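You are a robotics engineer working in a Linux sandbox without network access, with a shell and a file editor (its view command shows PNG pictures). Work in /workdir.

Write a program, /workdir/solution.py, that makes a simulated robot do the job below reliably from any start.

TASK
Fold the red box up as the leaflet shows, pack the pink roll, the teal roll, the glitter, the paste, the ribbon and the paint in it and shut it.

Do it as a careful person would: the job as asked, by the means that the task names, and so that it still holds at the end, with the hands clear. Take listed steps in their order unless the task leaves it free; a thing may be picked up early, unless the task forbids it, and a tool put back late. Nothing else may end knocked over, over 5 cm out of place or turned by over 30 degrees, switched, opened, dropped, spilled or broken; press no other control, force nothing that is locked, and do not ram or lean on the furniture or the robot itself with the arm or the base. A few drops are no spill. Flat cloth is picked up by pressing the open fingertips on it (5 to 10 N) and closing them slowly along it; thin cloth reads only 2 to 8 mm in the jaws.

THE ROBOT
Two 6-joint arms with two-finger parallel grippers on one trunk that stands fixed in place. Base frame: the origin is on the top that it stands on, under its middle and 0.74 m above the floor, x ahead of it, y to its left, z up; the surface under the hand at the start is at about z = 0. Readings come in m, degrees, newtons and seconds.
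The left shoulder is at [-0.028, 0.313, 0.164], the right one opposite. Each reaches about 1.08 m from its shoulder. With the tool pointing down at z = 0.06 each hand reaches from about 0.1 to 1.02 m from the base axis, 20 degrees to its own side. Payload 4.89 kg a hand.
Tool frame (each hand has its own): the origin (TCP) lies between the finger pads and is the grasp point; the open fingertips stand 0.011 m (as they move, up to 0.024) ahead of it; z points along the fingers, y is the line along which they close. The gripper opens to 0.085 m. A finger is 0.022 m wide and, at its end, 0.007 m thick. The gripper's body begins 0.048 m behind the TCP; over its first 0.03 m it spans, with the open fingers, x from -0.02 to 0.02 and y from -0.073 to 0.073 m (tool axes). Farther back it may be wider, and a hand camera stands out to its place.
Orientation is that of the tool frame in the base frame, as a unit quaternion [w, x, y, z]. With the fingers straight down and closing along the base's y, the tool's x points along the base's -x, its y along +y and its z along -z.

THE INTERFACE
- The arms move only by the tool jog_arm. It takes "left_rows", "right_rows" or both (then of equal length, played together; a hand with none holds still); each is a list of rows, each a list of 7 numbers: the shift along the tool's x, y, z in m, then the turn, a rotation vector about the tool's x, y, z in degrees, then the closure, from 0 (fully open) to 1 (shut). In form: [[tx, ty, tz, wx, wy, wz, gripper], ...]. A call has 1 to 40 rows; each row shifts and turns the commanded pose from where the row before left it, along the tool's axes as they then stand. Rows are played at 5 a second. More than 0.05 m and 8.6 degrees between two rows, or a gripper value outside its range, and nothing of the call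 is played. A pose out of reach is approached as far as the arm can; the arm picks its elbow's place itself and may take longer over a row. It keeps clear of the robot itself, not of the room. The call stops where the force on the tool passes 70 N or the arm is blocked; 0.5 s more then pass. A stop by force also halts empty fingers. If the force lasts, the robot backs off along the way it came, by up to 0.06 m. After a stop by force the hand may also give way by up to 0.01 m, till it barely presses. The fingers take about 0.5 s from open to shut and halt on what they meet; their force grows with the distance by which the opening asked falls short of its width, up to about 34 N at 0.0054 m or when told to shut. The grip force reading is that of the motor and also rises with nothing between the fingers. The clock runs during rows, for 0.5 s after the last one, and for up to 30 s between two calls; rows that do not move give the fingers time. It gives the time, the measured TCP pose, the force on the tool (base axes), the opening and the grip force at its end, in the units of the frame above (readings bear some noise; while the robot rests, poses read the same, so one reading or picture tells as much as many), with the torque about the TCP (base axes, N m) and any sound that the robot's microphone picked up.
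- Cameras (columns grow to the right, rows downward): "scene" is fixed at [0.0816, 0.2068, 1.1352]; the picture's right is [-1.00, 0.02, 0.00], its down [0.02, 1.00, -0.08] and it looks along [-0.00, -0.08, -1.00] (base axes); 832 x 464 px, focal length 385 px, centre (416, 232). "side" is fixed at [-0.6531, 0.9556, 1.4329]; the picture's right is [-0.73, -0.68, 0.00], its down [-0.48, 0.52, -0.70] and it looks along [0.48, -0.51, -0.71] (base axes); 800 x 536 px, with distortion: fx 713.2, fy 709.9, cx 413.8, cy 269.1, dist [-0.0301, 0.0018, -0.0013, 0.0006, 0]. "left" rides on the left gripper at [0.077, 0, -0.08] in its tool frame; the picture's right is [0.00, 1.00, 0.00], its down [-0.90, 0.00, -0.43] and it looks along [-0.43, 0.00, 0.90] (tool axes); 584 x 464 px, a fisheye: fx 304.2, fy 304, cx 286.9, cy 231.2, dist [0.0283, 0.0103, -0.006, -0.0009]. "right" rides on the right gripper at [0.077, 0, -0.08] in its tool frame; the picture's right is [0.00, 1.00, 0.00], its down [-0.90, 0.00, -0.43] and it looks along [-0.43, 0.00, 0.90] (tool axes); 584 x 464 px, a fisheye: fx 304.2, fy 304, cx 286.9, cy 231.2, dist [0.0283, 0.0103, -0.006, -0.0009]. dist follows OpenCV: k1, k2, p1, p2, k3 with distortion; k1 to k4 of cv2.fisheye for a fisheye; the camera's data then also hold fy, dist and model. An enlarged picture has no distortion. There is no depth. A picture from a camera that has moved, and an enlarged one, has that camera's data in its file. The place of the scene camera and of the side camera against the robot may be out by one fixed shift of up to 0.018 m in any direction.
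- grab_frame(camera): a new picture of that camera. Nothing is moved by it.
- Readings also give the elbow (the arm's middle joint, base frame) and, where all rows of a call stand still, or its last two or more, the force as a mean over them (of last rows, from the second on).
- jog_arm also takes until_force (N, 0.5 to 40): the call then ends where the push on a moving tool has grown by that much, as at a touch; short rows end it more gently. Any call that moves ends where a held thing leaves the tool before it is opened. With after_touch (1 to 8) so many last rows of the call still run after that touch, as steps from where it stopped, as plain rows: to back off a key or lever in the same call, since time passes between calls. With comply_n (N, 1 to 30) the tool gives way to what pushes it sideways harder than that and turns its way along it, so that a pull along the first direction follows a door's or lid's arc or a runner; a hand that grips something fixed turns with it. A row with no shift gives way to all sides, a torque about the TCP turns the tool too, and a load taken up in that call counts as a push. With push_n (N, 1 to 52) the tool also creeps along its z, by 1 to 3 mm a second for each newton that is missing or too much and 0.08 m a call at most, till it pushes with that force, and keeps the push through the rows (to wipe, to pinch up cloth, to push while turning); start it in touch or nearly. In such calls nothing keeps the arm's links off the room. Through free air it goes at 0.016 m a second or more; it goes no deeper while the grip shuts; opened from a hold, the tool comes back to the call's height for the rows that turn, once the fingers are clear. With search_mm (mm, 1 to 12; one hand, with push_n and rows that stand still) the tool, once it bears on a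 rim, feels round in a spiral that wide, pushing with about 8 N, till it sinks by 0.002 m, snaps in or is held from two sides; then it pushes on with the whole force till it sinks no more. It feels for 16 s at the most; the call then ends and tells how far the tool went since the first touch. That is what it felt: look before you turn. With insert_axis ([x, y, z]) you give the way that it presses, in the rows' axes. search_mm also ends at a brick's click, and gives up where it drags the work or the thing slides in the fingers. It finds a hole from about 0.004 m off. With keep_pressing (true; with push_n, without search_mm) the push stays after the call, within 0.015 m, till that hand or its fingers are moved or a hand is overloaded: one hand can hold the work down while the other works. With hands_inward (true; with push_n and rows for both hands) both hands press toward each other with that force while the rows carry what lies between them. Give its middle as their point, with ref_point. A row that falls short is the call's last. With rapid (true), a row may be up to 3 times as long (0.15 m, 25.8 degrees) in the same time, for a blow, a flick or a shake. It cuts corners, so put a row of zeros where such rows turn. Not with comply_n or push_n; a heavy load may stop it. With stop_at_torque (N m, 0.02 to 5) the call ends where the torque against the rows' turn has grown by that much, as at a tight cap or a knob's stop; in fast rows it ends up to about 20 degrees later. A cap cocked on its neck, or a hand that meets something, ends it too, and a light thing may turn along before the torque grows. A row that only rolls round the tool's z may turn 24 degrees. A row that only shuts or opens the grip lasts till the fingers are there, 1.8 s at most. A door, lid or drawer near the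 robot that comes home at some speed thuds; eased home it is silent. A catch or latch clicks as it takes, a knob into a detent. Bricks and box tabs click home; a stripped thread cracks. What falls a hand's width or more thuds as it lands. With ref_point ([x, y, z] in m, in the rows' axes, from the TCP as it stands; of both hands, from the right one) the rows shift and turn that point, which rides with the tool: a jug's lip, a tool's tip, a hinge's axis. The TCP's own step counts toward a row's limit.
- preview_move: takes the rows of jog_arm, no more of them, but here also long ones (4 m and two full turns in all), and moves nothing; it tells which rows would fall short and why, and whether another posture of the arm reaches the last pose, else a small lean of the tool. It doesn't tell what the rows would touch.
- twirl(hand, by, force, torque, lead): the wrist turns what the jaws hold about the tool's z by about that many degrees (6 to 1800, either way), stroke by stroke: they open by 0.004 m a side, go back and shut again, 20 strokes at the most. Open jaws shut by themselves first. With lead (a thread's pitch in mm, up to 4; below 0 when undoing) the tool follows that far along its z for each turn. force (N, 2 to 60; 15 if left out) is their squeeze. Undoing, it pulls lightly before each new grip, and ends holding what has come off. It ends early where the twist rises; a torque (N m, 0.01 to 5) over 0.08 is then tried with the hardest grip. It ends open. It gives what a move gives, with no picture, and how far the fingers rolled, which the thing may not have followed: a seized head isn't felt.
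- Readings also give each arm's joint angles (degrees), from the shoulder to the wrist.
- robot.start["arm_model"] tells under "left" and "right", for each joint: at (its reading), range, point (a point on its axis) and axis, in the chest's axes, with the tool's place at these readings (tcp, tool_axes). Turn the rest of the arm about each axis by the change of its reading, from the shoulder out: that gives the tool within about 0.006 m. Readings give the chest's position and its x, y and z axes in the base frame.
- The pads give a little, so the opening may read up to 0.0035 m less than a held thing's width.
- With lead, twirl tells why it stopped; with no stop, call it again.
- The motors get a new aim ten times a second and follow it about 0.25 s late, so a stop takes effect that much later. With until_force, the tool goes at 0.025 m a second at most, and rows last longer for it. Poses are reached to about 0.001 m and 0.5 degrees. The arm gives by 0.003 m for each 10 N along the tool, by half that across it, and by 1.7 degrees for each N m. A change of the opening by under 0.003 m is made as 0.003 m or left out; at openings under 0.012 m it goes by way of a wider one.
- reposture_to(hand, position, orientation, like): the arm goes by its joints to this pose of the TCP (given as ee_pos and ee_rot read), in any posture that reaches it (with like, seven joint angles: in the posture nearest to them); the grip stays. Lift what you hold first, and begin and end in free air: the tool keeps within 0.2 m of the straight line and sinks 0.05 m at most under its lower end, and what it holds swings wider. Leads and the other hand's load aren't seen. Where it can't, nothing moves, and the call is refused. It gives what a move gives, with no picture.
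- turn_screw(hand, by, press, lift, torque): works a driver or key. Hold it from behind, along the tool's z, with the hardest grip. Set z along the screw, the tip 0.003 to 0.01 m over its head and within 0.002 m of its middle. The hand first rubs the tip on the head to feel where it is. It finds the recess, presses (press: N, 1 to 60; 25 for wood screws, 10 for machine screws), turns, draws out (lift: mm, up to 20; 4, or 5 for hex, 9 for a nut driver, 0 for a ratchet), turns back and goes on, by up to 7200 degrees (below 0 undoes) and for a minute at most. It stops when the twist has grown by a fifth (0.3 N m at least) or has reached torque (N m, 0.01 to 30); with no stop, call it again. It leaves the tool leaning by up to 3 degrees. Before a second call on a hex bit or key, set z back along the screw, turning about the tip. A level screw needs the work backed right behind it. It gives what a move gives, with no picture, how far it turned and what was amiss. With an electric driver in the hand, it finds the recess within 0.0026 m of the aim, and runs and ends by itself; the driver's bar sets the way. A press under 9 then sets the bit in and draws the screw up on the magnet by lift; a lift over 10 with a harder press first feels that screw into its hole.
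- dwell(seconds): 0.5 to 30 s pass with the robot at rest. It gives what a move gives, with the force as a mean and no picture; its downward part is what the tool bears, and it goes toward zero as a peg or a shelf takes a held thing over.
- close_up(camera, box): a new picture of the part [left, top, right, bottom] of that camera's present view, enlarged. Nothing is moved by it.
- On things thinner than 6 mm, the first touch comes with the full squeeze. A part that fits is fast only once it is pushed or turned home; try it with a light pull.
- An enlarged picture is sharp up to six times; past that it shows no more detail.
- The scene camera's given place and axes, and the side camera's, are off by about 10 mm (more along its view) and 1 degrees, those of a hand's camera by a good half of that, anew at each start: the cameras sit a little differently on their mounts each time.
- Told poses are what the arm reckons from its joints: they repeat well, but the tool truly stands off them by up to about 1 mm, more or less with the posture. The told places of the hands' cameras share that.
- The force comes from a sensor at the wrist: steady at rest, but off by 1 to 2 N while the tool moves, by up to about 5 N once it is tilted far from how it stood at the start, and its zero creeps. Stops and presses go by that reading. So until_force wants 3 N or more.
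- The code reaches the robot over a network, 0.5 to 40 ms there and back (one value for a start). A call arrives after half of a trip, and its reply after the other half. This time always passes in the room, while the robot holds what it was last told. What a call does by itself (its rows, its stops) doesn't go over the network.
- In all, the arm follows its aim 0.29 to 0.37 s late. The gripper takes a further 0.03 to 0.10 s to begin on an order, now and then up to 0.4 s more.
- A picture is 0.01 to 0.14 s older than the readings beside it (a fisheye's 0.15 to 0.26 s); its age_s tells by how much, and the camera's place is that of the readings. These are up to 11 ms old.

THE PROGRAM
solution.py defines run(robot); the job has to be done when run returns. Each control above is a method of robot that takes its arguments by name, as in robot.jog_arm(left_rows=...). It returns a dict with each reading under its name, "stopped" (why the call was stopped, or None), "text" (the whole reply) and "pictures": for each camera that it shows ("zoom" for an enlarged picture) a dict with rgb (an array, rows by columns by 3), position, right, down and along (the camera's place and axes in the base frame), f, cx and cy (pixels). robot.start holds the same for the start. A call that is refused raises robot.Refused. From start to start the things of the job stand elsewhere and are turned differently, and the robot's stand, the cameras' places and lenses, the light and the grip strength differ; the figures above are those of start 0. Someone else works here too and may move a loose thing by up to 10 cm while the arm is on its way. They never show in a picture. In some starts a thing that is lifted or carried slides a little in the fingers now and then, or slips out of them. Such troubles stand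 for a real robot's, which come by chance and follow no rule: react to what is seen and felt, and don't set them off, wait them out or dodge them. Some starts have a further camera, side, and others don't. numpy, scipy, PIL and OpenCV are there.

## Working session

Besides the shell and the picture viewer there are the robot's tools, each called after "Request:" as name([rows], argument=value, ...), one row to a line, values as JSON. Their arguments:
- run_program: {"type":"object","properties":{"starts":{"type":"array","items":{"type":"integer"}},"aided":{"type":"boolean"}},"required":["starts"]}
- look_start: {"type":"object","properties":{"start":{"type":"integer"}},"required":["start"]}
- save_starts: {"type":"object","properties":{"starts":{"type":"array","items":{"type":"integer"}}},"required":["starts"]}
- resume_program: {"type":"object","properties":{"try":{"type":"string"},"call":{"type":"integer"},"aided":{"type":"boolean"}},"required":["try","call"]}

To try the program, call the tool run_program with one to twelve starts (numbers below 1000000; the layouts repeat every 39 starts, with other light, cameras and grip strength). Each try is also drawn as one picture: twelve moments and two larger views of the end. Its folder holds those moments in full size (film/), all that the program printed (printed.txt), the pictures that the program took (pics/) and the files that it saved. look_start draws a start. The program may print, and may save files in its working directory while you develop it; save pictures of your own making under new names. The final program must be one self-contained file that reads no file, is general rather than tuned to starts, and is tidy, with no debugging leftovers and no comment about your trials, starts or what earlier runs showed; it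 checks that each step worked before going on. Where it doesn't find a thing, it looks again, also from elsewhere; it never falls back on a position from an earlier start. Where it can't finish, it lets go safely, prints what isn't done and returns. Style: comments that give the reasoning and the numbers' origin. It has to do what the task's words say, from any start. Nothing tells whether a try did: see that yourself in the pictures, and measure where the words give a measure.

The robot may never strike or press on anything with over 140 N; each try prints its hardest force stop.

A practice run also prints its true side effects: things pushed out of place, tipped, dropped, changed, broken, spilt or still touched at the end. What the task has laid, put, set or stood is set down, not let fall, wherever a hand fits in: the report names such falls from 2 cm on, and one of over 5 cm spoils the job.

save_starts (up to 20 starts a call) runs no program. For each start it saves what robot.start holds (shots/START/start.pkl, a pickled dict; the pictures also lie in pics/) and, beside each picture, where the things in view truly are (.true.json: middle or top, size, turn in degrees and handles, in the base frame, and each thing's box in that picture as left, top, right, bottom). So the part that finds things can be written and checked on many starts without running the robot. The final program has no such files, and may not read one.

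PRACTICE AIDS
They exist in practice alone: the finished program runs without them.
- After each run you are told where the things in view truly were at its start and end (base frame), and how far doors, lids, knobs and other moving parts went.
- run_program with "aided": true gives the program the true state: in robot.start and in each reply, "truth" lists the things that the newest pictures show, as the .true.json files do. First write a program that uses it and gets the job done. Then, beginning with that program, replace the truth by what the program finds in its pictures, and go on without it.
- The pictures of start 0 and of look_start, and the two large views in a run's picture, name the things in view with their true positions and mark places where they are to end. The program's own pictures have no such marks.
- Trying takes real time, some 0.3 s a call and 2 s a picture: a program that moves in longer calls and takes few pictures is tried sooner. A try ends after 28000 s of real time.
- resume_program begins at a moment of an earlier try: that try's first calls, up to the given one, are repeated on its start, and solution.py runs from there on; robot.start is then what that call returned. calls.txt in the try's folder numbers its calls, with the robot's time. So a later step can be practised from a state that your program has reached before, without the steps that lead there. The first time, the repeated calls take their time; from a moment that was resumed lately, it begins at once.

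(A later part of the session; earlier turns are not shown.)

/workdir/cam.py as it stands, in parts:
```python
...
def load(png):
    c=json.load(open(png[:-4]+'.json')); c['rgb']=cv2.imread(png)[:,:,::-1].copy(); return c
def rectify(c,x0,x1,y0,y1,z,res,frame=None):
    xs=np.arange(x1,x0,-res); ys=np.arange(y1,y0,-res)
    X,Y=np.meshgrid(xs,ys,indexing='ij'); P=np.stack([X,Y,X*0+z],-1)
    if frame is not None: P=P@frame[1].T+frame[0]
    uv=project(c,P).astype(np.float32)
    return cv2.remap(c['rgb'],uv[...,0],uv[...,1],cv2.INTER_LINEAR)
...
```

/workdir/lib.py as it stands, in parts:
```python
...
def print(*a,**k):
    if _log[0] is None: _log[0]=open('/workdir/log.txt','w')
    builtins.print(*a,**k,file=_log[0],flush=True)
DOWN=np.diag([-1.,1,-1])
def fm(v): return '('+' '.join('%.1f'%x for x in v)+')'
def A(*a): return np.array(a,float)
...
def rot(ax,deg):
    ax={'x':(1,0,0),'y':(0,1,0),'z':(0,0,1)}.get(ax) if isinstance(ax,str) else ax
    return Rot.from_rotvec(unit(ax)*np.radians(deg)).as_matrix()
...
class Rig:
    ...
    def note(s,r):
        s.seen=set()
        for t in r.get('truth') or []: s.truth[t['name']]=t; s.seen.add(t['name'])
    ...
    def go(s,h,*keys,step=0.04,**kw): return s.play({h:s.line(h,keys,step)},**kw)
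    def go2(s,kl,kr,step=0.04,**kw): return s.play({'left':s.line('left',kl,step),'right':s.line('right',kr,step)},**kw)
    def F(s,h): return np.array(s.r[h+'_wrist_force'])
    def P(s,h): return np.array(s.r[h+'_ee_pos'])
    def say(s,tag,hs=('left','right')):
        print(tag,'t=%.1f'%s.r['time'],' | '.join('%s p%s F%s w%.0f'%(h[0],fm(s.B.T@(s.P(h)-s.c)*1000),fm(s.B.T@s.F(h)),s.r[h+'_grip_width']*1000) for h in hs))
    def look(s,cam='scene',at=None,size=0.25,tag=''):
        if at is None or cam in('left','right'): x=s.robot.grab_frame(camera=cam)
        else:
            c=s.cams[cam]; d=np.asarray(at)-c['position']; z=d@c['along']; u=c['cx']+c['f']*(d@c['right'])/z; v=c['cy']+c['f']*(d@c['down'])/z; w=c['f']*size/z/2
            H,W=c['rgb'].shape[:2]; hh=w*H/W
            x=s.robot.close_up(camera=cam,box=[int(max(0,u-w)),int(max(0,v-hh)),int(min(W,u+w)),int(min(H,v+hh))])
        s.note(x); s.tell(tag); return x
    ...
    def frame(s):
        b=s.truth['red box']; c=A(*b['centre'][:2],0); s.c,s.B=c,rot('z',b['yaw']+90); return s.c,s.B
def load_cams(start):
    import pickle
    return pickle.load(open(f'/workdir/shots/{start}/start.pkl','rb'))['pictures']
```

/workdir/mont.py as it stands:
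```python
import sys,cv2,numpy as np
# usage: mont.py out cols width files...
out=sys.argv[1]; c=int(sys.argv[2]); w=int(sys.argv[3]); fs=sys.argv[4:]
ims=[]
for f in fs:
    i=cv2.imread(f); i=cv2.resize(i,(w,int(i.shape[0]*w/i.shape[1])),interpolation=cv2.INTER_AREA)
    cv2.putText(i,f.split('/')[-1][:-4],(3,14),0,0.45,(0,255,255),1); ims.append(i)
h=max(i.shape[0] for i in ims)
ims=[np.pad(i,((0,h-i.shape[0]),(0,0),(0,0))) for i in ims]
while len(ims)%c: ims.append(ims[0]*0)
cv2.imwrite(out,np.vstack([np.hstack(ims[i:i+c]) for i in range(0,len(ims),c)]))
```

View /tmp/m.png

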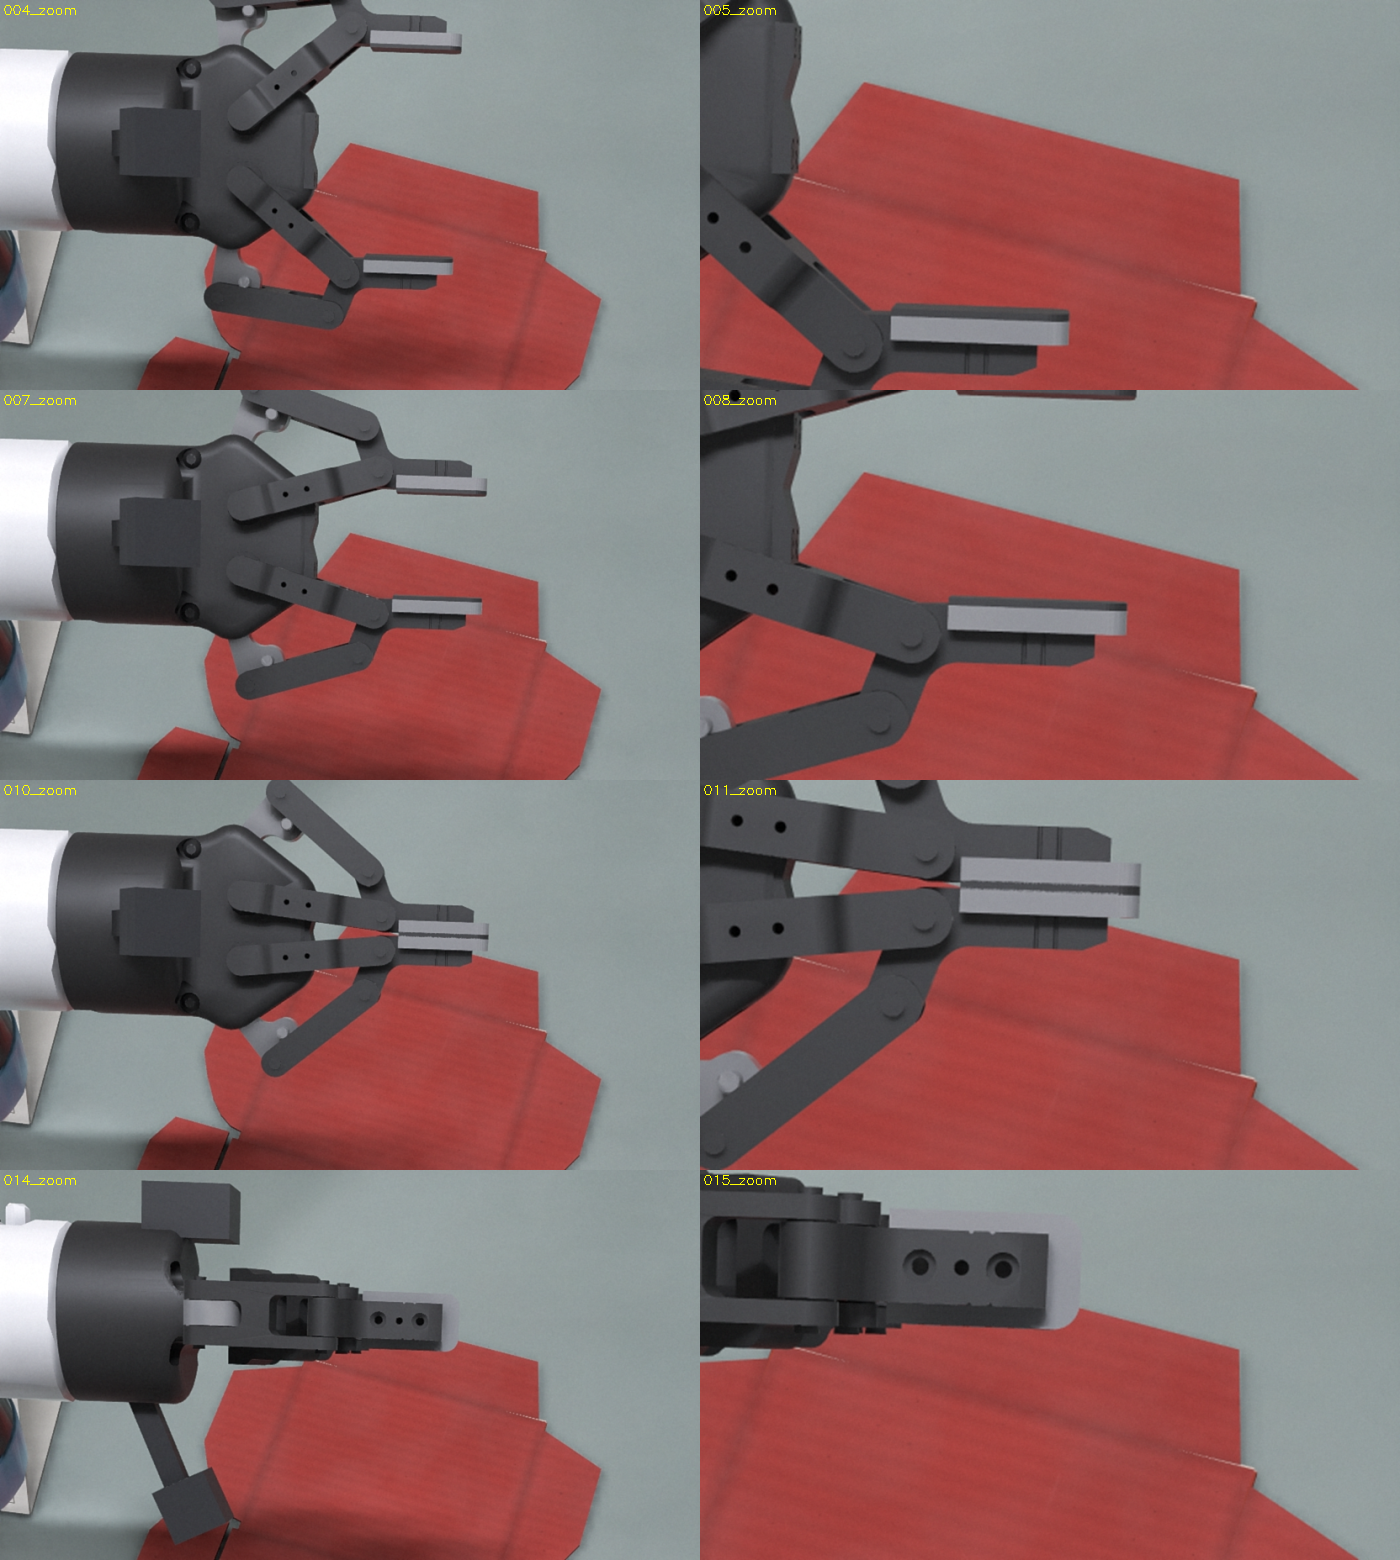

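```bash
cd /workdir; cat >> lib.py <<'E'
def tipz(w):
    """how far the fingertips stand ahead of the TCP at opening w"""
    return 0.0239-0.05715+np.sqrt(0.05715**2-(w/2-0.005)**2)
def width(g): return 0.085*(1-g)
E
cat > solution.py <<'E'
import sys; sys.path.insert(0,'/workdir')
from lib import *
def run(robot):
    g=Rig(robot) if 'left_ee_pos' in robot.start else None
    if g is None:
        r=robot.dwell(seconds=0.5); robot.start.update({k:v for k,v in r.items() if k not in('truth','pictures')}); g=Rig(robot)
    g.cams=load_cams(1); g.look('left'); c,B=g.frame()
    W=lambda u,v,z: c+B@A(u,v,z)
    RR=B@rot('x',20)@rot('z',-90)@DOWN
    RL=B@rot('x',-8)@DOWN
    pad=lambda R,p,w=0.085: p-R@A(0,w/2,tipz(w))
    g.go2([(pad(RL,W(-0.03,0.155,0.08)),RL,0)],[(A(0.42,-0.3,0.2),B@DOWN,0),(W(-0.03,-0.08,0.1),RR),(W(-0.03,-0.06,0.02)-RR[:,2]*0.011,)])
    g.go('left',(pad(RL,W(-0.03,0.15,0.01)),))
    g.go('left',(g.cmd['left'][0]-A(0,0,0.02),),step=0.003,until_force=3); g.say('touch'); print(fm(1000*B.T@(g.P('left')+RL@A(0,0.0425,tipz(0.085))-c)))
    z0=(g.P('left')+RL@A(0,0.0425,tipz(0.085)))[2]+0.0005
    g.go('right',(g.cmd['right'][0]-A(0,0,0.02),),step=0.003,until_force=3); g.say('touch')
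    g.go('right',(g.cmd['right'][0]-A(0,0,0.009),),(None,),step=0.004); g.say('hold')
    for v in np.arange(0.141,0.125,-0.001):
        g.go('left',(pad(RL,W(-0.03,v,z0)),),(None,),(None,)); g.say('edge %.3f'%v)
        if g.F('left')@B[:,1]>7: break
    g.look('side',W(-0.03,0.12,0.02),0.2)
    L=0.05
    for a in [2,4,6,10,15,20,30,40,50,60]:
        q=W(-0.03,v-L+L*np.cos(np.radians(a)),z0+L*np.sin(np.radians(a)))
        g.go('left',(pad(RL,q),),(None,),(None,),step=0.003); g.say('arc%d'%a)
        if a in(6,15,40,60): g.look('side',W(-0.03,0.12,0.02),0.2)
E
```

```text
(no output)
```

Request:
resume_program(try="010_start1", call=23, aided=true)

```text
start 1: the program ran to its end; ended at 78 s after 37 calls; force stops 0; side effects: kit box is still touched; kit box front is still touched; picture: runs/011_start1/film.png
truly, at the start (base frame, m): red box middle [0.154, 0.068, 0.002], turned -105.0 degrees; roll middle [0.065, -0.15, 0.017], turned -89.0 degrees; red box inside top [0.156, 0.067, 0.003], turned -105.0 degrees; roll middle [0.066, -0.226, 0.017], turned -89.0 degrees; glitter middle [0.137, -0.149, 0.018], turned -89.0 degrees; paste middle [0.138, -0.225, 0.018], turned -89.0 degrees; ribbon middle [0.209, -0.148, 0.017], turned -89.0 degrees; paint middle [0.21, -0.224, 0.017], turned -89.0 degrees; red box lid flap middle [0.422, -0.003, 0.002], turned to 0.0 degrees (shut 90.0, open 0.0); red box lid middle [0.337, 0.019, 0.002], turned to 0.0 degrees (shut 90.0, open 0.0); red box right lid wing middle [0.314, -0.08, 0.002], turned to 0.0 degrees (shut 90.0, open 0.0); red box left lid wing middle [0.366, 0.116, 0.002], turned to 0.0 degrees (shut 90.0, open 0.0); red box back wall middle [0.248, 0.043, 0.002], turned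 to -0.0 degrees (shut 90.0, open 0.0); red box right back ear middle [0.219, -0.065, 0.002], turned to 0.0 degrees (shut 90.0, open 0.0); red box left back ear middle [0.277, 0.151, 0.002], turned to 0.0 degrees (shut 90.0, open 0.0); board of kit goods middle [0.137, -0.187, 0.004], turned -89.0 degrees
truly, at the end (base frame, m): red box middle [0.245, 0.049, 0.002], turned -106.0 degrees; roll middle [0.065, -0.15, 0.017], turned -89.0 degrees; red box inside top [0.247, 0.049, 0.003], turned -106.0 degrees; roll middle [0.066, -0.226, 0.017], turned -89.0 degrees; glitter middle [0.137, -0.149, 0.018], turned -89.0 degrees; paste middle [0.138, -0.225, 0.018], turned -89.0 degrees; ribbon middle [0.209, -0.148, 0.017], turned -89.0 degrees; paint middle [0.21, -0.224, 0.017], turned -89.0 degrees; red box right side middle [0.215, -0.059, 0.002], turned to 0.2 degrees (shut 90.0, open 0.0); red box right front ear middle [0.121, -0.032, 0.002], turned to 0.0 degrees (shut 90.0, open 0.0); red box left side middle [0.276, 0.157, 0.002], turned to -0.0 degrees (shut 90.0, open 0.0); red box front wall middle [0.152, 0.075, 0.002], turned to 0.0 degrees (shut 90.0, open 0.0); red box left front ear middle [0.182, 0.183, 0.002], turned to 0.0 degrees (shut 90.0, open 0.0); red box wall top middle [0.124, 0.083, 0.002], turned to 0.0 degrees (shut 90.0, open 0.0); red box right back ear middle [0.308, -0.085, 0.002], turned to 0.3 degrees (shut 90.0, open 0.0); red box inner wall middle [0.097, 0.091, 0.002], turned to -0.0 degrees (shut 90.0, open 0.0)
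truly, parts that move: red box lid flap turns from 90 (shut) to 0 (open) degrees: 0 at the start, 0 to 0 on the way, 0 at the end; red box lid turns from 90 (shut) to 0 (open) degrees: 0 at the start, 0 to 0 on the way, -0 at the end; red box right lid wing turns from 90 (shut) to 0 (open) degrees: 0 at the start, 0 to 0 on the way, 0 at the end; red box left lid wing turns from 90 (shut) to 0 (open) degrees: 0 at the start, 0 to 0 on the way, 0 at the end; red box back wall turns from 90 (shut) to 0 (open) degrees: -0 at the start, -0 to -0 on the way, 0 at the end; red box right back ear turns from 90 (shut) to 0 (open) degrees: 0 at the start, 0 to 0.3 on the way, 0.3 at the end; red box left back ear turns from 90 (shut) to 0 (open) degrees: 0 at the start, 0 to 0.1 on the way, 0.1 at the end; red box right side turns from 90 (shut) to 0 (open) degrees: -0 at the start, -0 to 0.2 on the way, 0.2 at the end
```

```bash
cd /workdir; d=$(ls -d runs/* | tail -1); cat log.txt | cut -c1-200; tail -1 $d/calls.txt; python3 mont.py /tmp/m.png 3 450 $(ls $d/pics/*zoom.png | tail -5)
```

```text
  T  box [0.245, 0.049, 0.002] -16.0 tilt 0 Ls=0 Lf=-0 Lb=0 F=0 T=0 B=0 I=0 Rs=0
  STOP stopped in row 5 (left hand): the force on the tool changed by as much as was asked; the c
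touch t=39.7 l p(-30.2 110.3 16.7) F(0.7 0.2 1.8) w85 | r p(-29.9 -64.0 30.0) F(0.6 -0.3 0.6) w85
(-30.2 151.0 1.0)
  STOP stopped in row 6 (right hand): the force on the tool changed by as much as was asked; the 
touch t=41.5 l p(-30.3 110.2 16.8) F(0.5 0.2 1.0) w85 | r p(-30.1 -64.3 18.1) F(0.2 -0.1 1.8) w85
hold t=42.9 l p(-30.2 110.3 16.8) F(0.4 0.3 0.6) w85 | r p(-29.7 -64.1 17.2) F(-2.0 -3.5 22.3) w86
edge 0.141 t=44.1 l p(-30.2 100.5 16.9) F(0.3 0.3 0.1) w85 | r p(-29.7 -64.1 17.2) F(-2.0 -3.6 22.0) w86
edge 0.140 t=45.4 l p(-30.1 99.5 16.8) F(0.5 0.5 0.1) w85 | r p(-29.7 -64.1 17.2) F(-1.8 -3.4 22.2) w86
edge 0.139 t=46.6 l p(-30.6 98.3 17.8) F(0.9 -0.2 0.2) w85 | r p(-29.6 -64.0 17.2) F(-1.5 -3.4 22.2) w86
edge 0.138 t=47.9 l p(-30.3 97.5 17.9) F(0.8 0.2 0.3) w85 | r p(-29.6 -64.0 17.2) F(-1.7 -3.3 22.1) w86
edge 0.137 t=49.1 l p(-30.0 96.6 17.9) F(0.5 0.1 0.2) w85 | r p(-29.6 -64.0 17.2) F(-1.6 -3.6 22.0) w86
edge 0.136 t=50.4 l p(-30.4 95.2 18.3) F(-0.2 0.6 3.2) w85 | r p(-29.6 -64.0 17.2) F(-1.6 -3.2 21.9) w86
edge 0.135 t=51.6 l p(-30.2 94.8 18.4) F(-1.1 2.4 3.9) w85 | r p(-29.6 -64.0 17.2) F(-1.5 -3.4 22.1) w86
edge 0.134 t=52.9 l p(-30.0 93.7 18.9) F(0.1 3.3 4.5) w85 | r p(-29.6 -64.0 17.2) F(-1.5 -3.2 21.9) w86
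edge 0.133 t=54.1 l p(-30.0 93.7 18.9) F(-0.3 3.0 4.5) w85 | r p(-29.6 -64.0 17.2) F(1.2 -3.2 22.5) w86
edge 0.132 t=55.4 l p(-29.9 92.2 19.0) F(0.0 2.5 4.1) w85 | r p(-29.6 -64.0 17.2) F(1.0 -3.1 22.6) w86
edge 0.131 t=56.6 l p(-29.9 90.7 19.0) F(-0.0 2.2 3.3) w85 | r p(-29.6 -64.0 17.2) F(0.8 -3.0 22.5) w86
edge 0.130 t=57.9 l p(-30.0 89.7 19.3) F(0.9 2.2 2.8) w85 | r p(-29.6 -64.0 17.2) F(0.9 -2.9 22.6) w86
edge 0.129 t=59.1 l p(-30.1 88.5 19.3) F(-0.1 2.4 3.4) w85 | r p(-29.6 -64.0 17.2) F(0.6 -2.9 22.5) w86
edge 0.128 t=60.4 l p(-30.1 88.5 19.3) F(0.3 2.5 3.4) w85 | r p(-29.6 -64.0 17.2) F(0.7 -3.1 22.5) w86
edge 0.127 t=61.6 l p(-30.4 86.7 19.1) F(0.2 2.2 3.6) w85 | r p(-29.6 -64.0 17.2) F(1.0 -2.9 22.3) w86
edge 0.126 t=62.9 l p(-30.2 86.5 19.1) F(-0.9 2.3 3.7) w85 | r p(-29.6 -64.0 17.2) F(1.0 -2.9 22.6) w86
  T  box [0.245, 0.049, 0.002] -16.0 tilt 0 Ls=-0 Lf=0 Lb=0 F=0 T=0 Rs=0 Rf=0 Rb=0
arc2 t=64.2 l p(-30.1 84.7 19.8) F(0.4 0.9 0.7) w85 | r p(-29.6 -63.9 17.2) F(1.0 -3.0 22.6) w86
arc4 t=65.4 l p(-30.2 85.0 20.6) F(0.7 0.2 0.6) w85 | r p(-29.6 -63.9 17.2) F(0.8 -2.9 22.6) w86
arc6 t=66.6 l p(-30.2 84.8 22.8) F(0.2 0.2 0.0) w85 | r p(-29.6 -63.9 17.2) F(0.8 -3.0 22.3) w86
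  T  box [0.245, 0.049, 0.002] -16.0 tilt 0 Ls=-0 Lf=0 Lb=0 F=0 T=0 Rs=0 Rf=0 Rb=0
arc10 t=68.1 l p(-30.2 83.9 26.1) F(0.2 0.4 0.3) w85 | r p(-29.6 -63.9 17.2) F(1.0 -2.8 22.7) w86
arc15 t=69.6 l p(-30.1 83.8 31.0) F(0.4 0.5 0.0) w85 | r p(-29.6 -63.9 17.2) F(1.0 -2.7 22.5) w86
  T  box [0.245, 0.049, 0.002] -16.0 tilt 0 Ls=-0 Lf=0 Lb=0 F=0 T=0 Rs=0 Rf=0 Rb=0
arc20 t=71.1 l p(-30.4 81.9 35.1) F(0.5 0.5 -0.5) w85 | r p(-29.6 -63.9 17.2) F(0.9 -3.0 22.6) w86
arc30 t=72.7 l p(-30.6 78.6 43.2) F(0.5 0.2 0.1) w85 | r p(-29.6 -63.9 17.2) F(1.1 -2.6 22.5) w86
arc40 t=74.4 l p(-30.0 73.3 49.6) F(0.4 0.1 0.2) w85 | r p(-29.6 -63.9 17.2) F(1.1 -2.9 22.4) w86
  T  box [0.245, 0.049, 0.002] -16.0 tilt 0 Ls=-0 Lf=0 Lb=0 F=0 T=0 Rs=0 Rf=0 Rb=0
arc50 t=76.0 l p(-30.1 66.7 56.9) F(0.9 0.6 -0.2) w85 | r p(-29.6 -63.9 17.1) F(0.9 -2.9 22.7) w86
  near 5 kn/cam
arc60 t=77.7 l p(-29.9 60.0 61.4) F(0.3 0.8 0.1) w85 | r p(-29.6 -63.9 17.1) F(1.0 -2.5 22.3) w86
  T  box [0.245, 0.049, 0.002] -16.0 tilt 0 Ls=-0 Lf=0 F=0 T=0 I=-0 Rs=0 Rf=0 Rb=0
60 77.7 s close_up
```

```bash
cd /workdir; cat >> lib.py <<'E'
def rig(robot,start=1):
    if 'left_ee_pos' not in robot.start:
        r=robot.dwell(seconds=0.5); robot.start.update({k:v for k,v in r.items() if k not in('truth','pictures')})
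    g=Rig(robot); g.cams=load_cams(start); return g
E
cat > solution.py <<'E'
import sys; sys.path.insert(0,'/workdir')
from lib import *
def run(robot):
    g=rig(robot); g.look('left'); c,B=g.frame()
    W=lambda u,v,z: c+B@A(u,v,z)
    RR=B@rot('x',20)@rot('z',-90)@DOWN
    RL=B@rot('x',-4)@DOWN
    pad=lambda R,p,w=0.085: p-R@A(0,w/2,tipz(w))
    g.go2([(pad(RL,W(-0.03,0.155,0.08)),RL,0)],[(A(0.42,-0.3,0.2),B@DOWN,0),(W(-0.03,-0.08,0.1),RR),(W(-0.03,-0.06,0.02)-RR[:,2]*0.011,)])
    g.go('left',(pad(RL,W(-0.03,0.140,0.01)),))
    g.go('left',(g.cmd['left'][0]-A(0,0,0.02),),step=0.003,until_force=3); g.say('touch'); print(fm(1000*B.T@(g.P('left')+RL@A(0,0.0425,tipz(0.085))-c)))
    z0=(g.P('left')+RL@A(0,0.0425,tipz(0.085)))[2]-0.0007
    g.go('right',(g.cmd['right'][0]-A(0,0,0.02),),step=0.003,until_force=3)
    g.go('right',(g.cmd['right'][0]-A(0,0,0.009),),(None,),step=0.004); g.say('hold')
    for v in np.arange(0.139,0.129,-0.001):
        g.go('left',(pad(RL,W(-0.03,v,z0)),),(None,),(None,)); g.say('edge %.3f'%v)
        if g.F('left')@B[:,1]>8: break
    g.look('side',W(-0.03,0.12,0.02),0.2)
    L=0.05
    for a in [2,4,6,10,15,20,30,40,50]:
        q=W(-0.03,v-L+L*np.cos(np.radians(a)),z0+L*np.sin(np.radians(a)))
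        g.go('left',(pad(RL,q),),(None,),(None,),step=0.003); g.say('arc%d'%a,['left'])
        if a in(6,15,50): g.look('left')
    g.look('side',W(-0.03,0.12,0.02),0.2)
E
```

```text
(no output)
```

Request:
resume_program(try="010_start1", call=23, aided=true)

```text
start 1: the program ran to its end; ended at 64 s after 26 calls; force stops 0; side effects: kit box is still touched; kit box front is still touched; kit box left side is still touched; picture: runs/012_start1/film.png
truly, at the start (base frame, m): red box middle [0.154, 0.068, 0.002], turned -105.0 degrees; roll middle [0.065, -0.15, 0.017], turned -89.0 degrees; red box inside top [0.156, 0.067, 0.003], turned -105.0 degrees; roll middle [0.066, -0.226, 0.017], turned -89.0 degrees; glitter middle [0.137, -0.149, 0.018], turned -89.0 degrees; paste middle [0.138, -0.225, 0.018], turned -89.0 degrees; ribbon middle [0.209, -0.148, 0.017], turned -89.0 degrees; paint middle [0.21, -0.224, 0.017], turned -89.0 degrees; red box lid flap middle [0.422, -0.003, 0.002], turned to 0.0 degrees (shut 90.0, open 0.0); red box lid middle [0.337, 0.019, 0.002], turned to 0.0 degrees (shut 90.0, open 0.0); red box right lid wing middle [0.314, -0.08, 0.002], turned to 0.0 degrees (shut 90.0, open 0.0); red box left lid wing middle [0.366, 0.116, 0.002], turned to 0.0 degrees (shut 90.0, open 0.0); red box back wall middle [0.248, 0.043, 0.002], turned to -0.0 degrees (shut 90.0, open 0.0); red box right back ear middle [0.219, -0.065, 0.002], turned to 0.0 degrees (shut 90.0, open 0.0); red box left back ear middle [0.277, 0.151, 0.002], turned to 0.0 degrees (shut 90.0, open 0.0); board of kit goods middle [0.137, -0.187, 0.004], turned -89.0 degrees
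truly, at the end (base frame, m): red box middle [0.245, 0.048, 0.002], turned -106.0 degrees; roll middle [0.065, -0.15, 0.017], turned -89.0 degrees; red box inside top [0.247, 0.048, 0.003], turned -106.0 degrees; roll middle [0.066, -0.226, 0.017], turned -89.0 degrees; glitter middle [0.137, -0.149, 0.018], turned -89.0 degrees; paste middle [0.138, -0.225, 0.018], turned -89.0 degrees; ribbon middle [0.209, -0.148, 0.017], turned -89.0 degrees; paint middle [0.21, -0.224, 0.017], turned -89.0 degrees; red box left side middle [0.273, 0.147, 0.021], turned to 50.0 degrees (shut 90.0, open 0.0); red box right side middle [0.215, -0.06, 0.002], turned to 0.3 degrees (shut 90.0, open 0.0); red box left front ear middle [0.179, 0.174, 0.021], turned to -0.0 degrees (shut 90.0, open 0.0); red box right front ear middle [0.121, -0.033, 0.002], turned to 0.0 degrees (shut 90.0, open 0.0); red box front wall middle [0.152, 0.075, 0.002], turned to 0.0 degrees (shut 90.0, open 0.0); red box wall top middle [0.124, 0.082, 0.002], turned to 0.0 degrees (shut 90.0, open 0.0); red box left back ear middle [0.366, 0.121, 0.021], turned to 0.1 degrees (shut 90.0, open 0.0); red box right back ear middle [0.308, -0.086, 0.002], turned to 0.3 degrees (shut 90.0, open 0.0)
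truly, parts that move: red box lid flap turns from 90 (shut) to 0 (open) degrees: 0 at the start, 0 to 0 on the way, 0 at the end; red box lid turns from 90 (shut) to 0 (open) degrees: 0 at the start, 0 to 0 on the way, 0 at the end; red box right lid wing turns from 90 (shut) to 0 (open) degrees: 0 at the start, 0 to 0 on the way, 0 at the end; red box left lid wing turns from 90 (shut) to 0 (open) degrees: 0 at the start, 0 to 0 on the way, 0 at the end; red box back wall turns from 90 (shut) to 0 (open) degrees: -0 at the start, -0 to -0 on the way, 0 at the end; red box right back ear turns from 90 (shut) to 0 (open) degrees: 0 at the start, 0 to 0.3 on the way, 0.3 at the end; red box left back ear turns from 90 (shut) to 0 (open) degrees: 0 at the start, 0 to 0.1 on the way, 0.1 at the end; red box left side turns from 90 (shut) to 0 (open) degrees: 0.2 at the start, 0.1 to 50 on the way, 50 at the end
```

```bash
cd /workdir; d=$(ls -d runs/* | tail -1); cat log.txt | cut -c1-200; tail -1 $d/calls.txt; python3 mont.py /tmp/m.png 3 450 $(ls $d/pics/*.png | tail -5)
```

```text
  T  box [0.245, 0.049, 0.002] -16.0 tilt 0 Ls=0 Lf=-0 Lb=0 F=0 T=0 B=0 I=0 Rs=0
  STOP stopped in row 5 (left hand): the force on the tool changed by as much as was asked; the c
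touch t=39.6 l p(-30.5 99.1 13.8) F(0.7 0.1 1.5) w85 | r p(-30.0 -64.6 30.2) F(0.8 -0.5 0.8) w85
(-30.5 140.8 1.0)
  STOP stopped in row 6 (right hand): the force on the tool changed by as much as was asked; the 
hold t=42.9 l p(-30.5 99.1 13.9) F(0.0 0.3 0.8) w85 | r p(-30.1 -64.3 17.3) F(-1.7 -3.8 23.8) w86
edge 0.139 t=44.1 l p(-30.1 97.2 13.5) F(-0.3 1.6 2.8) w85 | r p(-30.1 -64.3 17.3) F(-1.9 -3.8 23.2) w86
edge 0.138 t=45.4 l p(-30.4 96.0 14.0) F(0.5 0.5 1.1) w85 | r p(-30.1 -64.3 17.3) F(-1.7 -3.6 23.5) w86
edge 0.137 t=46.6 l p(-30.5 95.6 13.5) F(0.0 1.4 3.0) w85 | r p(-30.1 -64.3 17.3) F(-1.4 -3.6 23.5) w86
edge 0.136 t=47.9 l p(-30.0 95.0 13.4) F(-0.6 2.8 3.9) w85 | r p(-30.1 -64.3 17.3) F(-1.6 -3.4 23.4) w86
edge 0.135 t=49.1 l p(-29.9 94.9 13.4) F(-0.8 6.5 1.6) w85 | r p(-30.1 -64.3 17.3) F(-1.6 -3.7 23.3) w86
edge 0.134 t=50.4 l p(-30.0 94.7 13.1) F(0.2 10.7 4.0) w86 | r p(-30.0 -64.3 17.3) F(-1.5 -3.6 23.3) w86
  T  box [0.245, 0.049, 0.002] -16.0 tilt 0 Ls=0 Lf=-0 Lb=0 F=0 T=0 Rs=0 Rf=0 Rb=0
arc2 t=51.7 l p(-29.9 94.6 13.8) F(0.9 11.5 0.2) w86
arc4 t=52.9 l p(-30.1 94.4 15.7) F(0.5 11.9 -0.2) w86
arc6 t=54.2 l p(-30.4 94.1 17.3) F(0.4 11.9 -0.3) w86
  T  box [0.245, 0.049, 0.002] -16.0 tilt 0 Ls=5 Lf=-0 Lb=0 F=0 T=0 Rs=0 Rf=0 Rb=0
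arc10 t=55.7 l p(-30.2 93.6 21.2) F(0.4 10.9 -0.9) w86
arc15 t=57.1 l p(-30.2 92.9 25.2) F(0.7 9.9 -1.0) w86
  T  box [0.245, 0.049, 0.002] -16.0 tilt 0 Ls=13 Lf=-0 Lb=0 F=0 T=0 Rs=0 Rf=0 Rb=0
arc20 t=58.6 l p(-30.5 91.5 29.2) F(1.2 10.0 -1.1) w86
arc30 t=60.2 l p(-30.1 87.5 37.6) F(-0.7 8.7 0.5) w86
arc40 t=61.9 l p(-30.1 82.6 45.1) F(0.2 8.4 1.9) w86
arc50 t=63.5 l p(-29.9 75.8 52.1) F(-1.3 7.6 3.2) w86
  T  box [0.245, 0.048, 0.002] -16.0 tilt 0 Ls=50 Lf=-0 Lb=0 F=0 T=0 Rs=0 Rf=0 Rb=0
  T  box [0.245, 0.048, 0.002] -16.0 tilt 0 Ls=50 Lf=-0 Lb=0 F=0 T=0 Rs=0 Rf=0 Rb=0
49 63.6 s close_up
```

```bash
cd /workdir
cat > solution.py <<'E'
import sys; sys.path.insert(0,'/workdir')
from lib import *
def run(robot):
    g=rig(robot); g.look('left'); c,B=g.frame()
    W=lambda u,v,z: c+B@A(u,v,z)
    RL=B@rot('x',-4)@DOWN
    pad=lambda R,p,w=0.085: p-R@A(0,w/2,tipz(w))
    g.go('left',(pad(RL,W(-0.03,0.145,0.035)),),step=0.005); g.look('left',tag='rel50')
    g.go('left',(pad(RL,W(-0.03,0.145,0.035),0.06),None,1-0.06/0.085),(None,),(None,))
    g.go('left',(pad(RL,W(-0.03,0.145,0.015),0.06),))
    def at(a,r=0.035): 
        a=np.radians(a); return W(-0.03,0.0865+r*np.cos(a)+0.0015*np.sin(a),0.0015+r*np.sin(a)-0.0015*np.cos(a))
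    g.go('left',(pad(RL,at(20),0.06),),step=0.005)
    g.go('left',*[(pad(RL,at(a),0.06),) for a in range(25,76,5)],(None,),step=0.005); g.say('75',['left'])
    a0=75
    for a1 in(90,105,120,135):
        g.go('left',*[(pad(RL,at(a),0.06),) for a in range(a0,a1+1,5)],(None,),(None,),step=0.005); g.say('push %d'%a1); g.look('left')
        a0=a1-40
        g.go('left',*[(pad(RL,at(a,0.035 if a>85 else 0.035),0.06),) for a in range(a1,a0-1,-5)],step=0.005); g.say('rel',['left']); g.look('left')
        if a1==105:
            for t in(3,10,30): g.r=robot.dwell(seconds=t); g.look('left',tag='wait%d'%t)
    g.look('side',W(-0.03,0.1,0.02),0.3)
E
```

```text
(no output)
```

Request:
resume_program(try="012_start1", call=47, aided=true)

```text
start 1: the program ran to its end; ended at 140 s after 30 calls; force stops 0; side effects: kit box is still touched; kit box front is still touched; kit box left side is still touched; picture: runs/013_start1/film.png
truly, at the start (base frame, m): red box middle [0.154, 0.068, 0.002], turned -105.0 degrees; roll middle [0.065, -0.15, 0.017], turned -89.0 degrees; red box inside top [0.156, 0.067, 0.003], turned -105.0 degrees; roll middle [0.066, -0.226, 0.017], turned -89.0 degrees; glitter middle [0.137, -0.149, 0.018], turned -89.0 degrees; paste middle [0.138, -0.225, 0.018], turned -89.0 degrees; ribbon middle [0.209, -0.148, 0.017], turned -89.0 degrees; paint middle [0.21, -0.224, 0.017], turned -89.0 degrees; red box lid flap middle [0.422, -0.003, 0.002], turned to 0.0 degrees (shut 90.0, open 0.0); red box lid middle [0.337, 0.019, 0.002], turned to 0.0 degrees (shut 90.0, open 0.0); red box right lid wing middle [0.314, -0.08, 0.002], turned to 0.0 degrees (shut 90.0, open 0.0); red box left lid wing middle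 [0.366, 0.116, 0.002], turned to 0.0 degrees (shut 90.0, open 0.0); red box back wall middle [0.248, 0.043, 0.002], turned to -0.0 degrees (shut 90.0, open 0.0); red box right back ear middle [0.219, -0.065, 0.002], turned to 0.0 degrees (shut 90.0, open 0.0); red box left back ear middle [0.277, 0.151, 0.002], turned to 0.0 degrees (shut 90.0, open 0.0); board of kit goods middle [0.137, -0.187, 0.004], turned -89.0 degrees
truly, at the end (base frame, m): red box middle [0.245, 0.046, 0.002], turned -106.0 degrees; roll middle [0.065, -0.15, 0.017], turned -89.0 degrees; red box inside top [0.247, 0.045, 0.003], turned -106.0 degrees; roll middle [0.066, -0.226, 0.017], turned -89.0 degrees; glitter middle [0.137, -0.149, 0.018], turned -89.0 degrees; paste middle [0.138, -0.225, 0.018], turned -89.0 degrees; ribbon middle [0.209, -0.148, 0.017], turned -89.0 degrees; paint middle [0.21, -0.224, 0.017], turned -89.0 degrees; red box left side middle [0.269, 0.127, 0.027], turned to 93.5 degrees (shut 90.0, open 0.0); red box right side middle [0.214, -0.062, 0.002], turned to 0.4 degrees (shut 90.0, open 0.0); red box left front ear middle [0.175, 0.154, 0.027], turned to -0.0 degrees (shut 90.0, open 0.0); red box right front ear middle [0.121, -0.035, 0.002], turned to 0.0 degrees (shut 90.0, open 0.0); red box front wall middle [0.152, 0.072, 0.002], turned to 0.0 degrees (shut 90.0, open 0.0); red box wall top middle [0.124, 0.08, 0.002], turned to 0.0 degrees (shut 90.0, open 0.0); red box left back ear middle [0.362, 0.101, 0.027], turned to 0.1 degrees (shut 90.0, open 0.0); red box right back ear middle [0.307, -0.089, 0.002], turned to 0.2 degrees (shut 90.0, open 0.0)
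truly, parts that move: red box lid flap turns from 90 (shut) to 0 (open) degrees: 0 at the start, 0 to 0 on the way, 0 at the end; red box lid turns from 90 (shut) to 0 (open) degrees: 0 at the start, 0 to 0 on the way, 0 at the end; red box right lid wing turns from 90 (shut) to 0 (open) degrees: 0 at the start, 0 to 0 on the way, 0 at the end; red box left lid wing turns from 90 (shut) to 0 (open) degrees: 0 at the start, 0 to 0 on the way, 0 at the end; red box back wall turns from 90 (shut) to 0 (open) degrees: -0 at the start, -0 to -0 on the way, 0 at the end; red box right back ear turns from 90 (shut) to 0 (open) degrees: 0 at the start, 0 to 0.3 on the way, 0.2 at the end; red box left back ear turns from 90 (shut) to 0 (open) degrees: 0 at the start, 0 to 0.1 on the way, 0.1 at the end; red box left side turns from 90 (shut) to 0 (open) degrees: 0.2 at the start, 0.1 to 126.3 on the way, 93.5 at the end
```

```bash
cd /workdir; d=$(ls -d runs/* | tail -1); cat log.txt | cut -c1-130; tail -1 $d/calls.txt; python3 mont.py /tmp/m.png 3 450 $(ls $d/pics/*.png | tail -3)
```

```text
  T  box [0.245, 0.048, 0.002] -16.0 tilt 0 Ls=50 Rs=0 Lf=-0 Rf=0 F=0 T=0 Lb=0 Rb=0
  T rel50 box [0.245, 0.048, 0.002] -16.0 tilt 0 Ls=22 Rs=0 Lf=-0 Rf=0 F=0 T=0 Lb=0 Rb=0
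  near 6 kn/cam
75 t=73.1 l p(-29.4 67.7 54.5) F(0.2 3.9 2.5) w61
  near -3 kn/cam
push 90 t=75.0 l p(-29.7 58.3 55.9) F(-0.2 3.4 1.8) w61 | r p(-29.9 -66.3 16.8) F(0.3 -12.4 24.6) w86
  T  box [0.245, 0.045, 0.002] -16.0 tilt 0 Ls=85 Rs=0 Lf=-0 Rf=0 F=0 T=0 Lb=0 Rb=0
  near -3 kn/cam
rel t=77.5 l p(-30.0 80.0 46.1) F(0.3 1.3 0.5) w60
  T  box [0.245, 0.045, 0.002] -16.0 tilt 0 Ls=60 Rs=0 Lf=-0 Rf=0 F=0 T=0 Lb=0 Rb=0
  near -12 kn/cam
push 105 t=81.0 l p(-30.0 49.6 55.3) F(-0.5 7.7 0.8) w61 | r p(-29.8 -65.5 17.0) F(0.4 -11.1 23.9) w86
  T  box [0.245, 0.046, 0.002] -16.0 tilt 0 Ls=100 Rs=0 Lf=-0 Rf=0 F=0 T=0 Lb=0 Rb=0
  near -12 kn/cam
rel t=83.5 l p(-29.9 71.9 51.7) F(-0.2 0.8 1.2) w60
  T  box [0.245, 0.046, 0.002] -16.0 tilt 0 Ls=70 Rs=0 Lf=-0 Rf=0 F=0 T=0 Lb=0 Rb=0
  T wait3 box [0.245, 0.046, 0.002] -16.0 tilt 0 Ls=70 Rs=0 Lf=-0 Rf=0 F=0 T=0 Lb=0 Rb=0
  T wait10 box [0.245, 0.046, 0.002] -16.0 tilt 0 Ls=71 Rs=0 Lf=-0 Rf=0 F=0 T=0 Lb=0 Rb=0
  T wait30 box [0.245, 0.047, 0.002] -16.0 tilt 0 Ls=71 Rs=0 Lf=-0 Rf=0 F=0 T=0 Lb=0 Rb=0
  near -19 kn/cam
push 120 t=131.7 l p(-29.8 42.4 54.1) F(-0.9 17.4 7.8) w61 | r p(-29.5 -64.7 17.1) F(1.1 -10.2 19.4) w86
  T  box [0.245, 0.047, 0.002] -16.0 tilt 0 Ls=115 Rs=0 Lf=-0 Rf=0 F=0 T=0 Lb=0 Rb=0
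  near -19 kn/cam
rel t=134.2 l p(-30.1 63.6 54.5) F(0.7 0.9 0.4) w60
  T  box [0.245, 0.047, 0.002] -16.0 tilt 0 Ls=82 Rs=0 Lf=-0 Rf=0 F=0 T=0 Lb=0 Rb=0
  near -23 kn/cam
push 135 t=137.7 l p(-28.8 35.8 52.4) F(-2.3 26.7 15.1) w62 | r p(-29.8 -65.9 17.4) F(2.4 -15.0 17.0) w86
  T  box [0.245, 0.046, 0.002] -16.0 tilt 0 Ls=126 Rs=0 Lf=-0 Rf=0 F=0 T=0 Lb=0 Rb=0
  near -23 kn/cam
rel t=140.2 l p(-30.4 54.3 55.4) F(0.9 1.3 0.3) w60
  T  box [0.245, 0.046, 0.002] -16.0 tilt 0 Ls=94 Rs=0 Lf=-0 Rf=0 F=0 T=0 Lb=0 Rb=0
  T  box [0.245, 0.046, 0.002] -16.0 tilt 0 Ls=94 Rs=0 Lf=-0 Rf=0 F=0 T=0 Lb=0 Rb=0
77 140.2 s close_up
```

```bash
cd /workdir
cat > geo.py <<'E'
import json,glob,numpy as np,collections
D=collections.defaultdict(list)
for s in range(39):
    T={}
    for f in glob.glob(f'shots/{s}/pics/*.true.json'):
        for x in json.load(open(f))['things']: T[x['name']]=x
    if 'red box lid' not in T: continue
    c=np.array(T['red box']['centre'][:2]); u=np.array(T['red box lid']['centre'][:2])-c; u/=np.linalg.norm(u); B=np.array([u,[-u[1],u[0]]])
    for n,x in T.items():
        if n.startswith('red box '):
            for k in('centre','pivot','top'):
                if k in x: D[n,k].append(B@(np.array(x[k][:2])-c))
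            if 'handles' in x: D[n,'h'].append(B@(np.array(x['handles'][0][:2])-c))
for k in sorted(D): print(k,len(D[k]),np.round(np.mean(D[k],0)*1000,1))
E
python3 geo.py
cat > solution.py <<'E'
import sys; sys.path.insert(0,'/workdir')
from lib import *
import json
def run(robot):
    g=rig(robot); g.look('left'); c,B=g.frame()
    W=lambda u,v,z: c+B@A(u,v,z)
    R=B@rot('y',25)@DOWN
    for u in(-0.08,0.05,0.2):
        g.go('left',(W(u,-0.02,0.30)-R@A(0.077,0,-0.08),R))
        x=robot.close_up(camera='left',box=[100,70,480,300]); g.note(x)
    g.go('left',(A(0.35,0.1,0.35),DOWN))
    for u,v in((-0.1,0.06),(-0.1,-0.06),(0.07,0.06),(0.07,-0.06),(0.22,0.06),(0.22,-0.06)): g.look('scene',W(u,v,0),0.3)
    for n,t in g.truth.items():
        if 'pivot' in t: print(n,fm(1000*B.T@(t['centre']-c)),fm(1000*B.T@(t['pivot']-c)))
E
```

```text
('red box back wall', 'centre') 39 [97.2 -0. ]
('red box back wall', 'pivot') 39 [71.5 -0.1]
('red box inside', 'top') 39 [1.6 0. ]
('red box left back ear', 'centre') 13 [ 96.7 112. ]
('red box left back ear', 'h') 13 [118.6 101.9]
('red box left back ear', 'pivot') 13 [ 68.2 112.6]
('red box left lid wing', 'centre') 34 [192.3 101.3]
('red box left lid wing', 'h') 34 [204.3 117. ]
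('red box left lid wing', 'pivot') 34 [189.3  82. ]
('red box lid', 'centre') 39 [189.2  -0. ]
('red box lid', 'pivot') 39 [ 1.225e+02 -1.000e-01]
('red box lid flap', 'centre') 39 [276.5   0. ]
('red box lid flap', 'h') 39 [290.4   0. ]
('red box lid flap', 'pivot') 39 [255.4  -0. ]
('red box right back ear', 'centre') 39 [  96.8 -111.9]
('red box right back ear', 'h') 39 [ 118.6 -107.7]
('red box right back ear', 'pivot') 39 [  68.2 -112.7]
('red box right lid wing', 'centre') 39 [ 192.2 -101.3]
('red box right lid wing', 'h') 39 [ 204.3 -117.1]
('red box right lid wing', 'pivot') 39 [189.3 -82. ]
('red box right side', 'centre') 23 [  -0.2 -112.1]
('red box right side', 'pivot') 23 [ -0.  -86.4]
```

Request:
resume_program(try="010_start1", call=23, aided=true)

```text
start 1: the program ran to its end; ended at 39 s after 14 calls; force stops 0; side effects: pressed on low ledge with the arm or base; picture: runs/014_start1/film.png
truly, at the start (base frame, m): red box middle [0.154, 0.068, 0.002], turned -105.0 degrees; roll middle [0.065, -0.15, 0.017], turned -89.0 degrees; red box inside top [0.156, 0.067, 0.003], turned -105.0 degrees; roll middle [0.066, -0.226, 0.017], turned -89.0 degrees; glitter middle [0.137, -0.149, 0.018], turned -89.0 degrees; paste middle [0.138, -0.225, 0.018], turned -89.0 degrees; ribbon middle [0.209, -0.148, 0.017], turned -89.0 degrees; paint middle [0.21, -0.224, 0.017], turned -89.0 degrees; red box lid flap middle [0.422, -0.003, 0.002], turned to 0.0 degrees (shut 90.0, open 0.0); red box lid middle [0.337, 0.019, 0.002], turned to 0.0 degrees (shut 90.0, open 0.0); red box right lid wing middle [0.314, -0.08, 0.002], turned to 0.0 degrees (shut 90.0, open 0.0); red box left lid wing middle [0.366, 0.116, 0.002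], turned to 0.0 degrees (shut 90.0, open 0.0); red box back wall middle [0.248, 0.043, 0.002], turned to -0.0 degrees (shut 90.0, open 0.0); red box right back ear middle [0.219, -0.065, 0.002], turned to 0.0 degrees (shut 90.0, open 0.0); red box left back ear middle [0.277, 0.151, 0.002], turned to 0.0 degrees (shut 90.0, open 0.0); board of kit goods middle [0.137, -0.187, 0.004], turned -89.0 degrees
truly, at the end (base frame, m): red box middle [0.245, 0.049, 0.002], turned -106.0 degrees; roll middle [0.065, -0.15, 0.017], turned -89.0 degrees; red box inside top [0.247, 0.048, 0.003], turned -106.0 degrees; roll middle [0.066, -0.226, 0.017], turned -89.0 degrees; glitter middle [0.137, -0.149, 0.018], turned -89.0 degrees; paste middle [0.138, -0.225, 0.018], turned -89.0 degrees; ribbon middle [0.209, -0.148, 0.017], turned -89.0 degrees; paint middle [0.21, -0.224, 0.017], turned -89.0 degrees; red box left back ear middle [0.369, 0.13, 0.002], turned to 0.1 degrees (shut 90.0, open 0.0); red box back wall middle [0.339, 0.023, 0.002], turned to 0.0 degrees (shut 90.0, open 0.0); red box left side middle [0.276, 0.157, 0.002], turned to 0.2 degrees (shut 90.0, open 0.0); red box left lid wing middle [0.458, 0.094, 0.002], turned to 0.0 degrees (shut 90.0, open 0.0); red box lid middle [0.427, -0.002, 0.002], turned to -0.0 degrees (shut 90.0, open 0.0); red box left front ear middle [0.182, 0.183, 0.002], turned to -0.0 degrees (shut 90.0, open 0.0); red box right back ear middle [0.308, -0.085, 0.002], turned to 0.3 degrees (shut 90.0, open 0.0); red box front wall middle [0.152, 0.075, 0.002], turned to 0.0 degrees (shut 90.0, open 0.0)
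truly, parts that move: red box lid flap turns from 90 (shut) to 0 (open) degrees: 0 at the start, 0 to 0 on the way, 0 at the end; red box lid turns from 90 (shut) to 0 (open) degrees: 0 at the start, 0 to 0 on the way, -0 at the end; red box right lid wing turns from 90 (shut) to 0 (open) degrees: 0 at the start, 0 to 0 on the way, 0 at the end; red box left lid wing turns from 90 (shut) to 0 (open) degrees: 0 at the start, 0 to 0 on the way, 0 at the end; red box back wall turns from 90 (shut) to 0 (open) degrees: -0 at the start, -0 to -0 on the way, 0 at the end; red box right back ear turns from 90 (shut) to 0 (open) degrees: 0 at the start, 0 to 0.3 on the way, 0.3 at the end; red box left back ear turns from 90 (shut) to 0 (open) degrees: 0 at the start, 0 to 0.1 on the way, 0.1 at the end; red box left side turns from 90 (shut) to 0 (open) degrees: 0.2 at the start, 0.2 to 0.2 on the way, 0.2 at the end
```

```bash
cd /workdir; d=$(ls -d runs/* | tail -1); grep -v '  T' log.txt | cut -c1-130; python3 - <<E
from cam import *
import glob
from lib import rot
fs=sorted(glob.glob('$d/pics/*zoom.png'))[-6:]
fr=(np.array([0.245,0.049,0]),rot('z',-15.7))
acc=0;w=0
for f in fs:
    c=load(f); im=rectify(c,-0.2,0.33,-0.16,0.16,0.003,0.0004,fr).astype(float); c['rgb']=np.full_like(c['rgb'],255); m=rectify(c,-0.2,0.33,-0.16,0.16,0.003,0.0004,fr)==255
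    acc=acc+im*m; w=w+m
im=(acc/np.maximum(w,1)).astype(np.uint8); cv2.imwrite('/tmp/blank.png',im[:,:,::-1])
E
```

```text
  near -34 left fore/shelf
  NOTE hardest press of base, trunk or arm so far: 254 N
  STOP stopped in row 4 (left hand): the arm was blocked (forearm on something outside); the comm
  NOTE hardest press of base, trunk or arm so far: 254 N
red box left side (0.0 112.4 2.0) (0.2 86.4 2.0)
red box left front ear (-97.5 111.4 2.0) (-68.7 112.4 2.0)
red box left back ear (96.9 112.0 2.0) (67.5 113.0 2.0)
red box front wall (-96.6 -0.6 2.0) (-71.6 -0.8 2.0)
red box wall top (-125.7 -0.7 2.0) (-122.5 -0.8 2.0)
red box back wall (97.5 0.9 2.0) (71.6 0.8 2.0)
red box inner wall (-154.8 -0.7 2.0) (-128.8 -0.5 2.0)
red box right side (0.9 -112.1 2.0) (0.8 -86.1 2.0)
red box right front ear (-96.6 -113.0 2.0) (-67.5 -113.0 2.0)
red box right back ear (97.5 -111.4 2.0) (68.7 -112.4 2.0)
red box lid (189.0 1.1 2.0) (122.5 0.8 2.0)
red box right lid wing (193.2 -100.6 2.0) (189.6 -80.9 2.0)
red box left lid wing (192.3 102.0 2.0) (189.3 83.4 2.0)
red box lid flap (277.3 1.5 2.0) (255.5 1.5 2.0)
```

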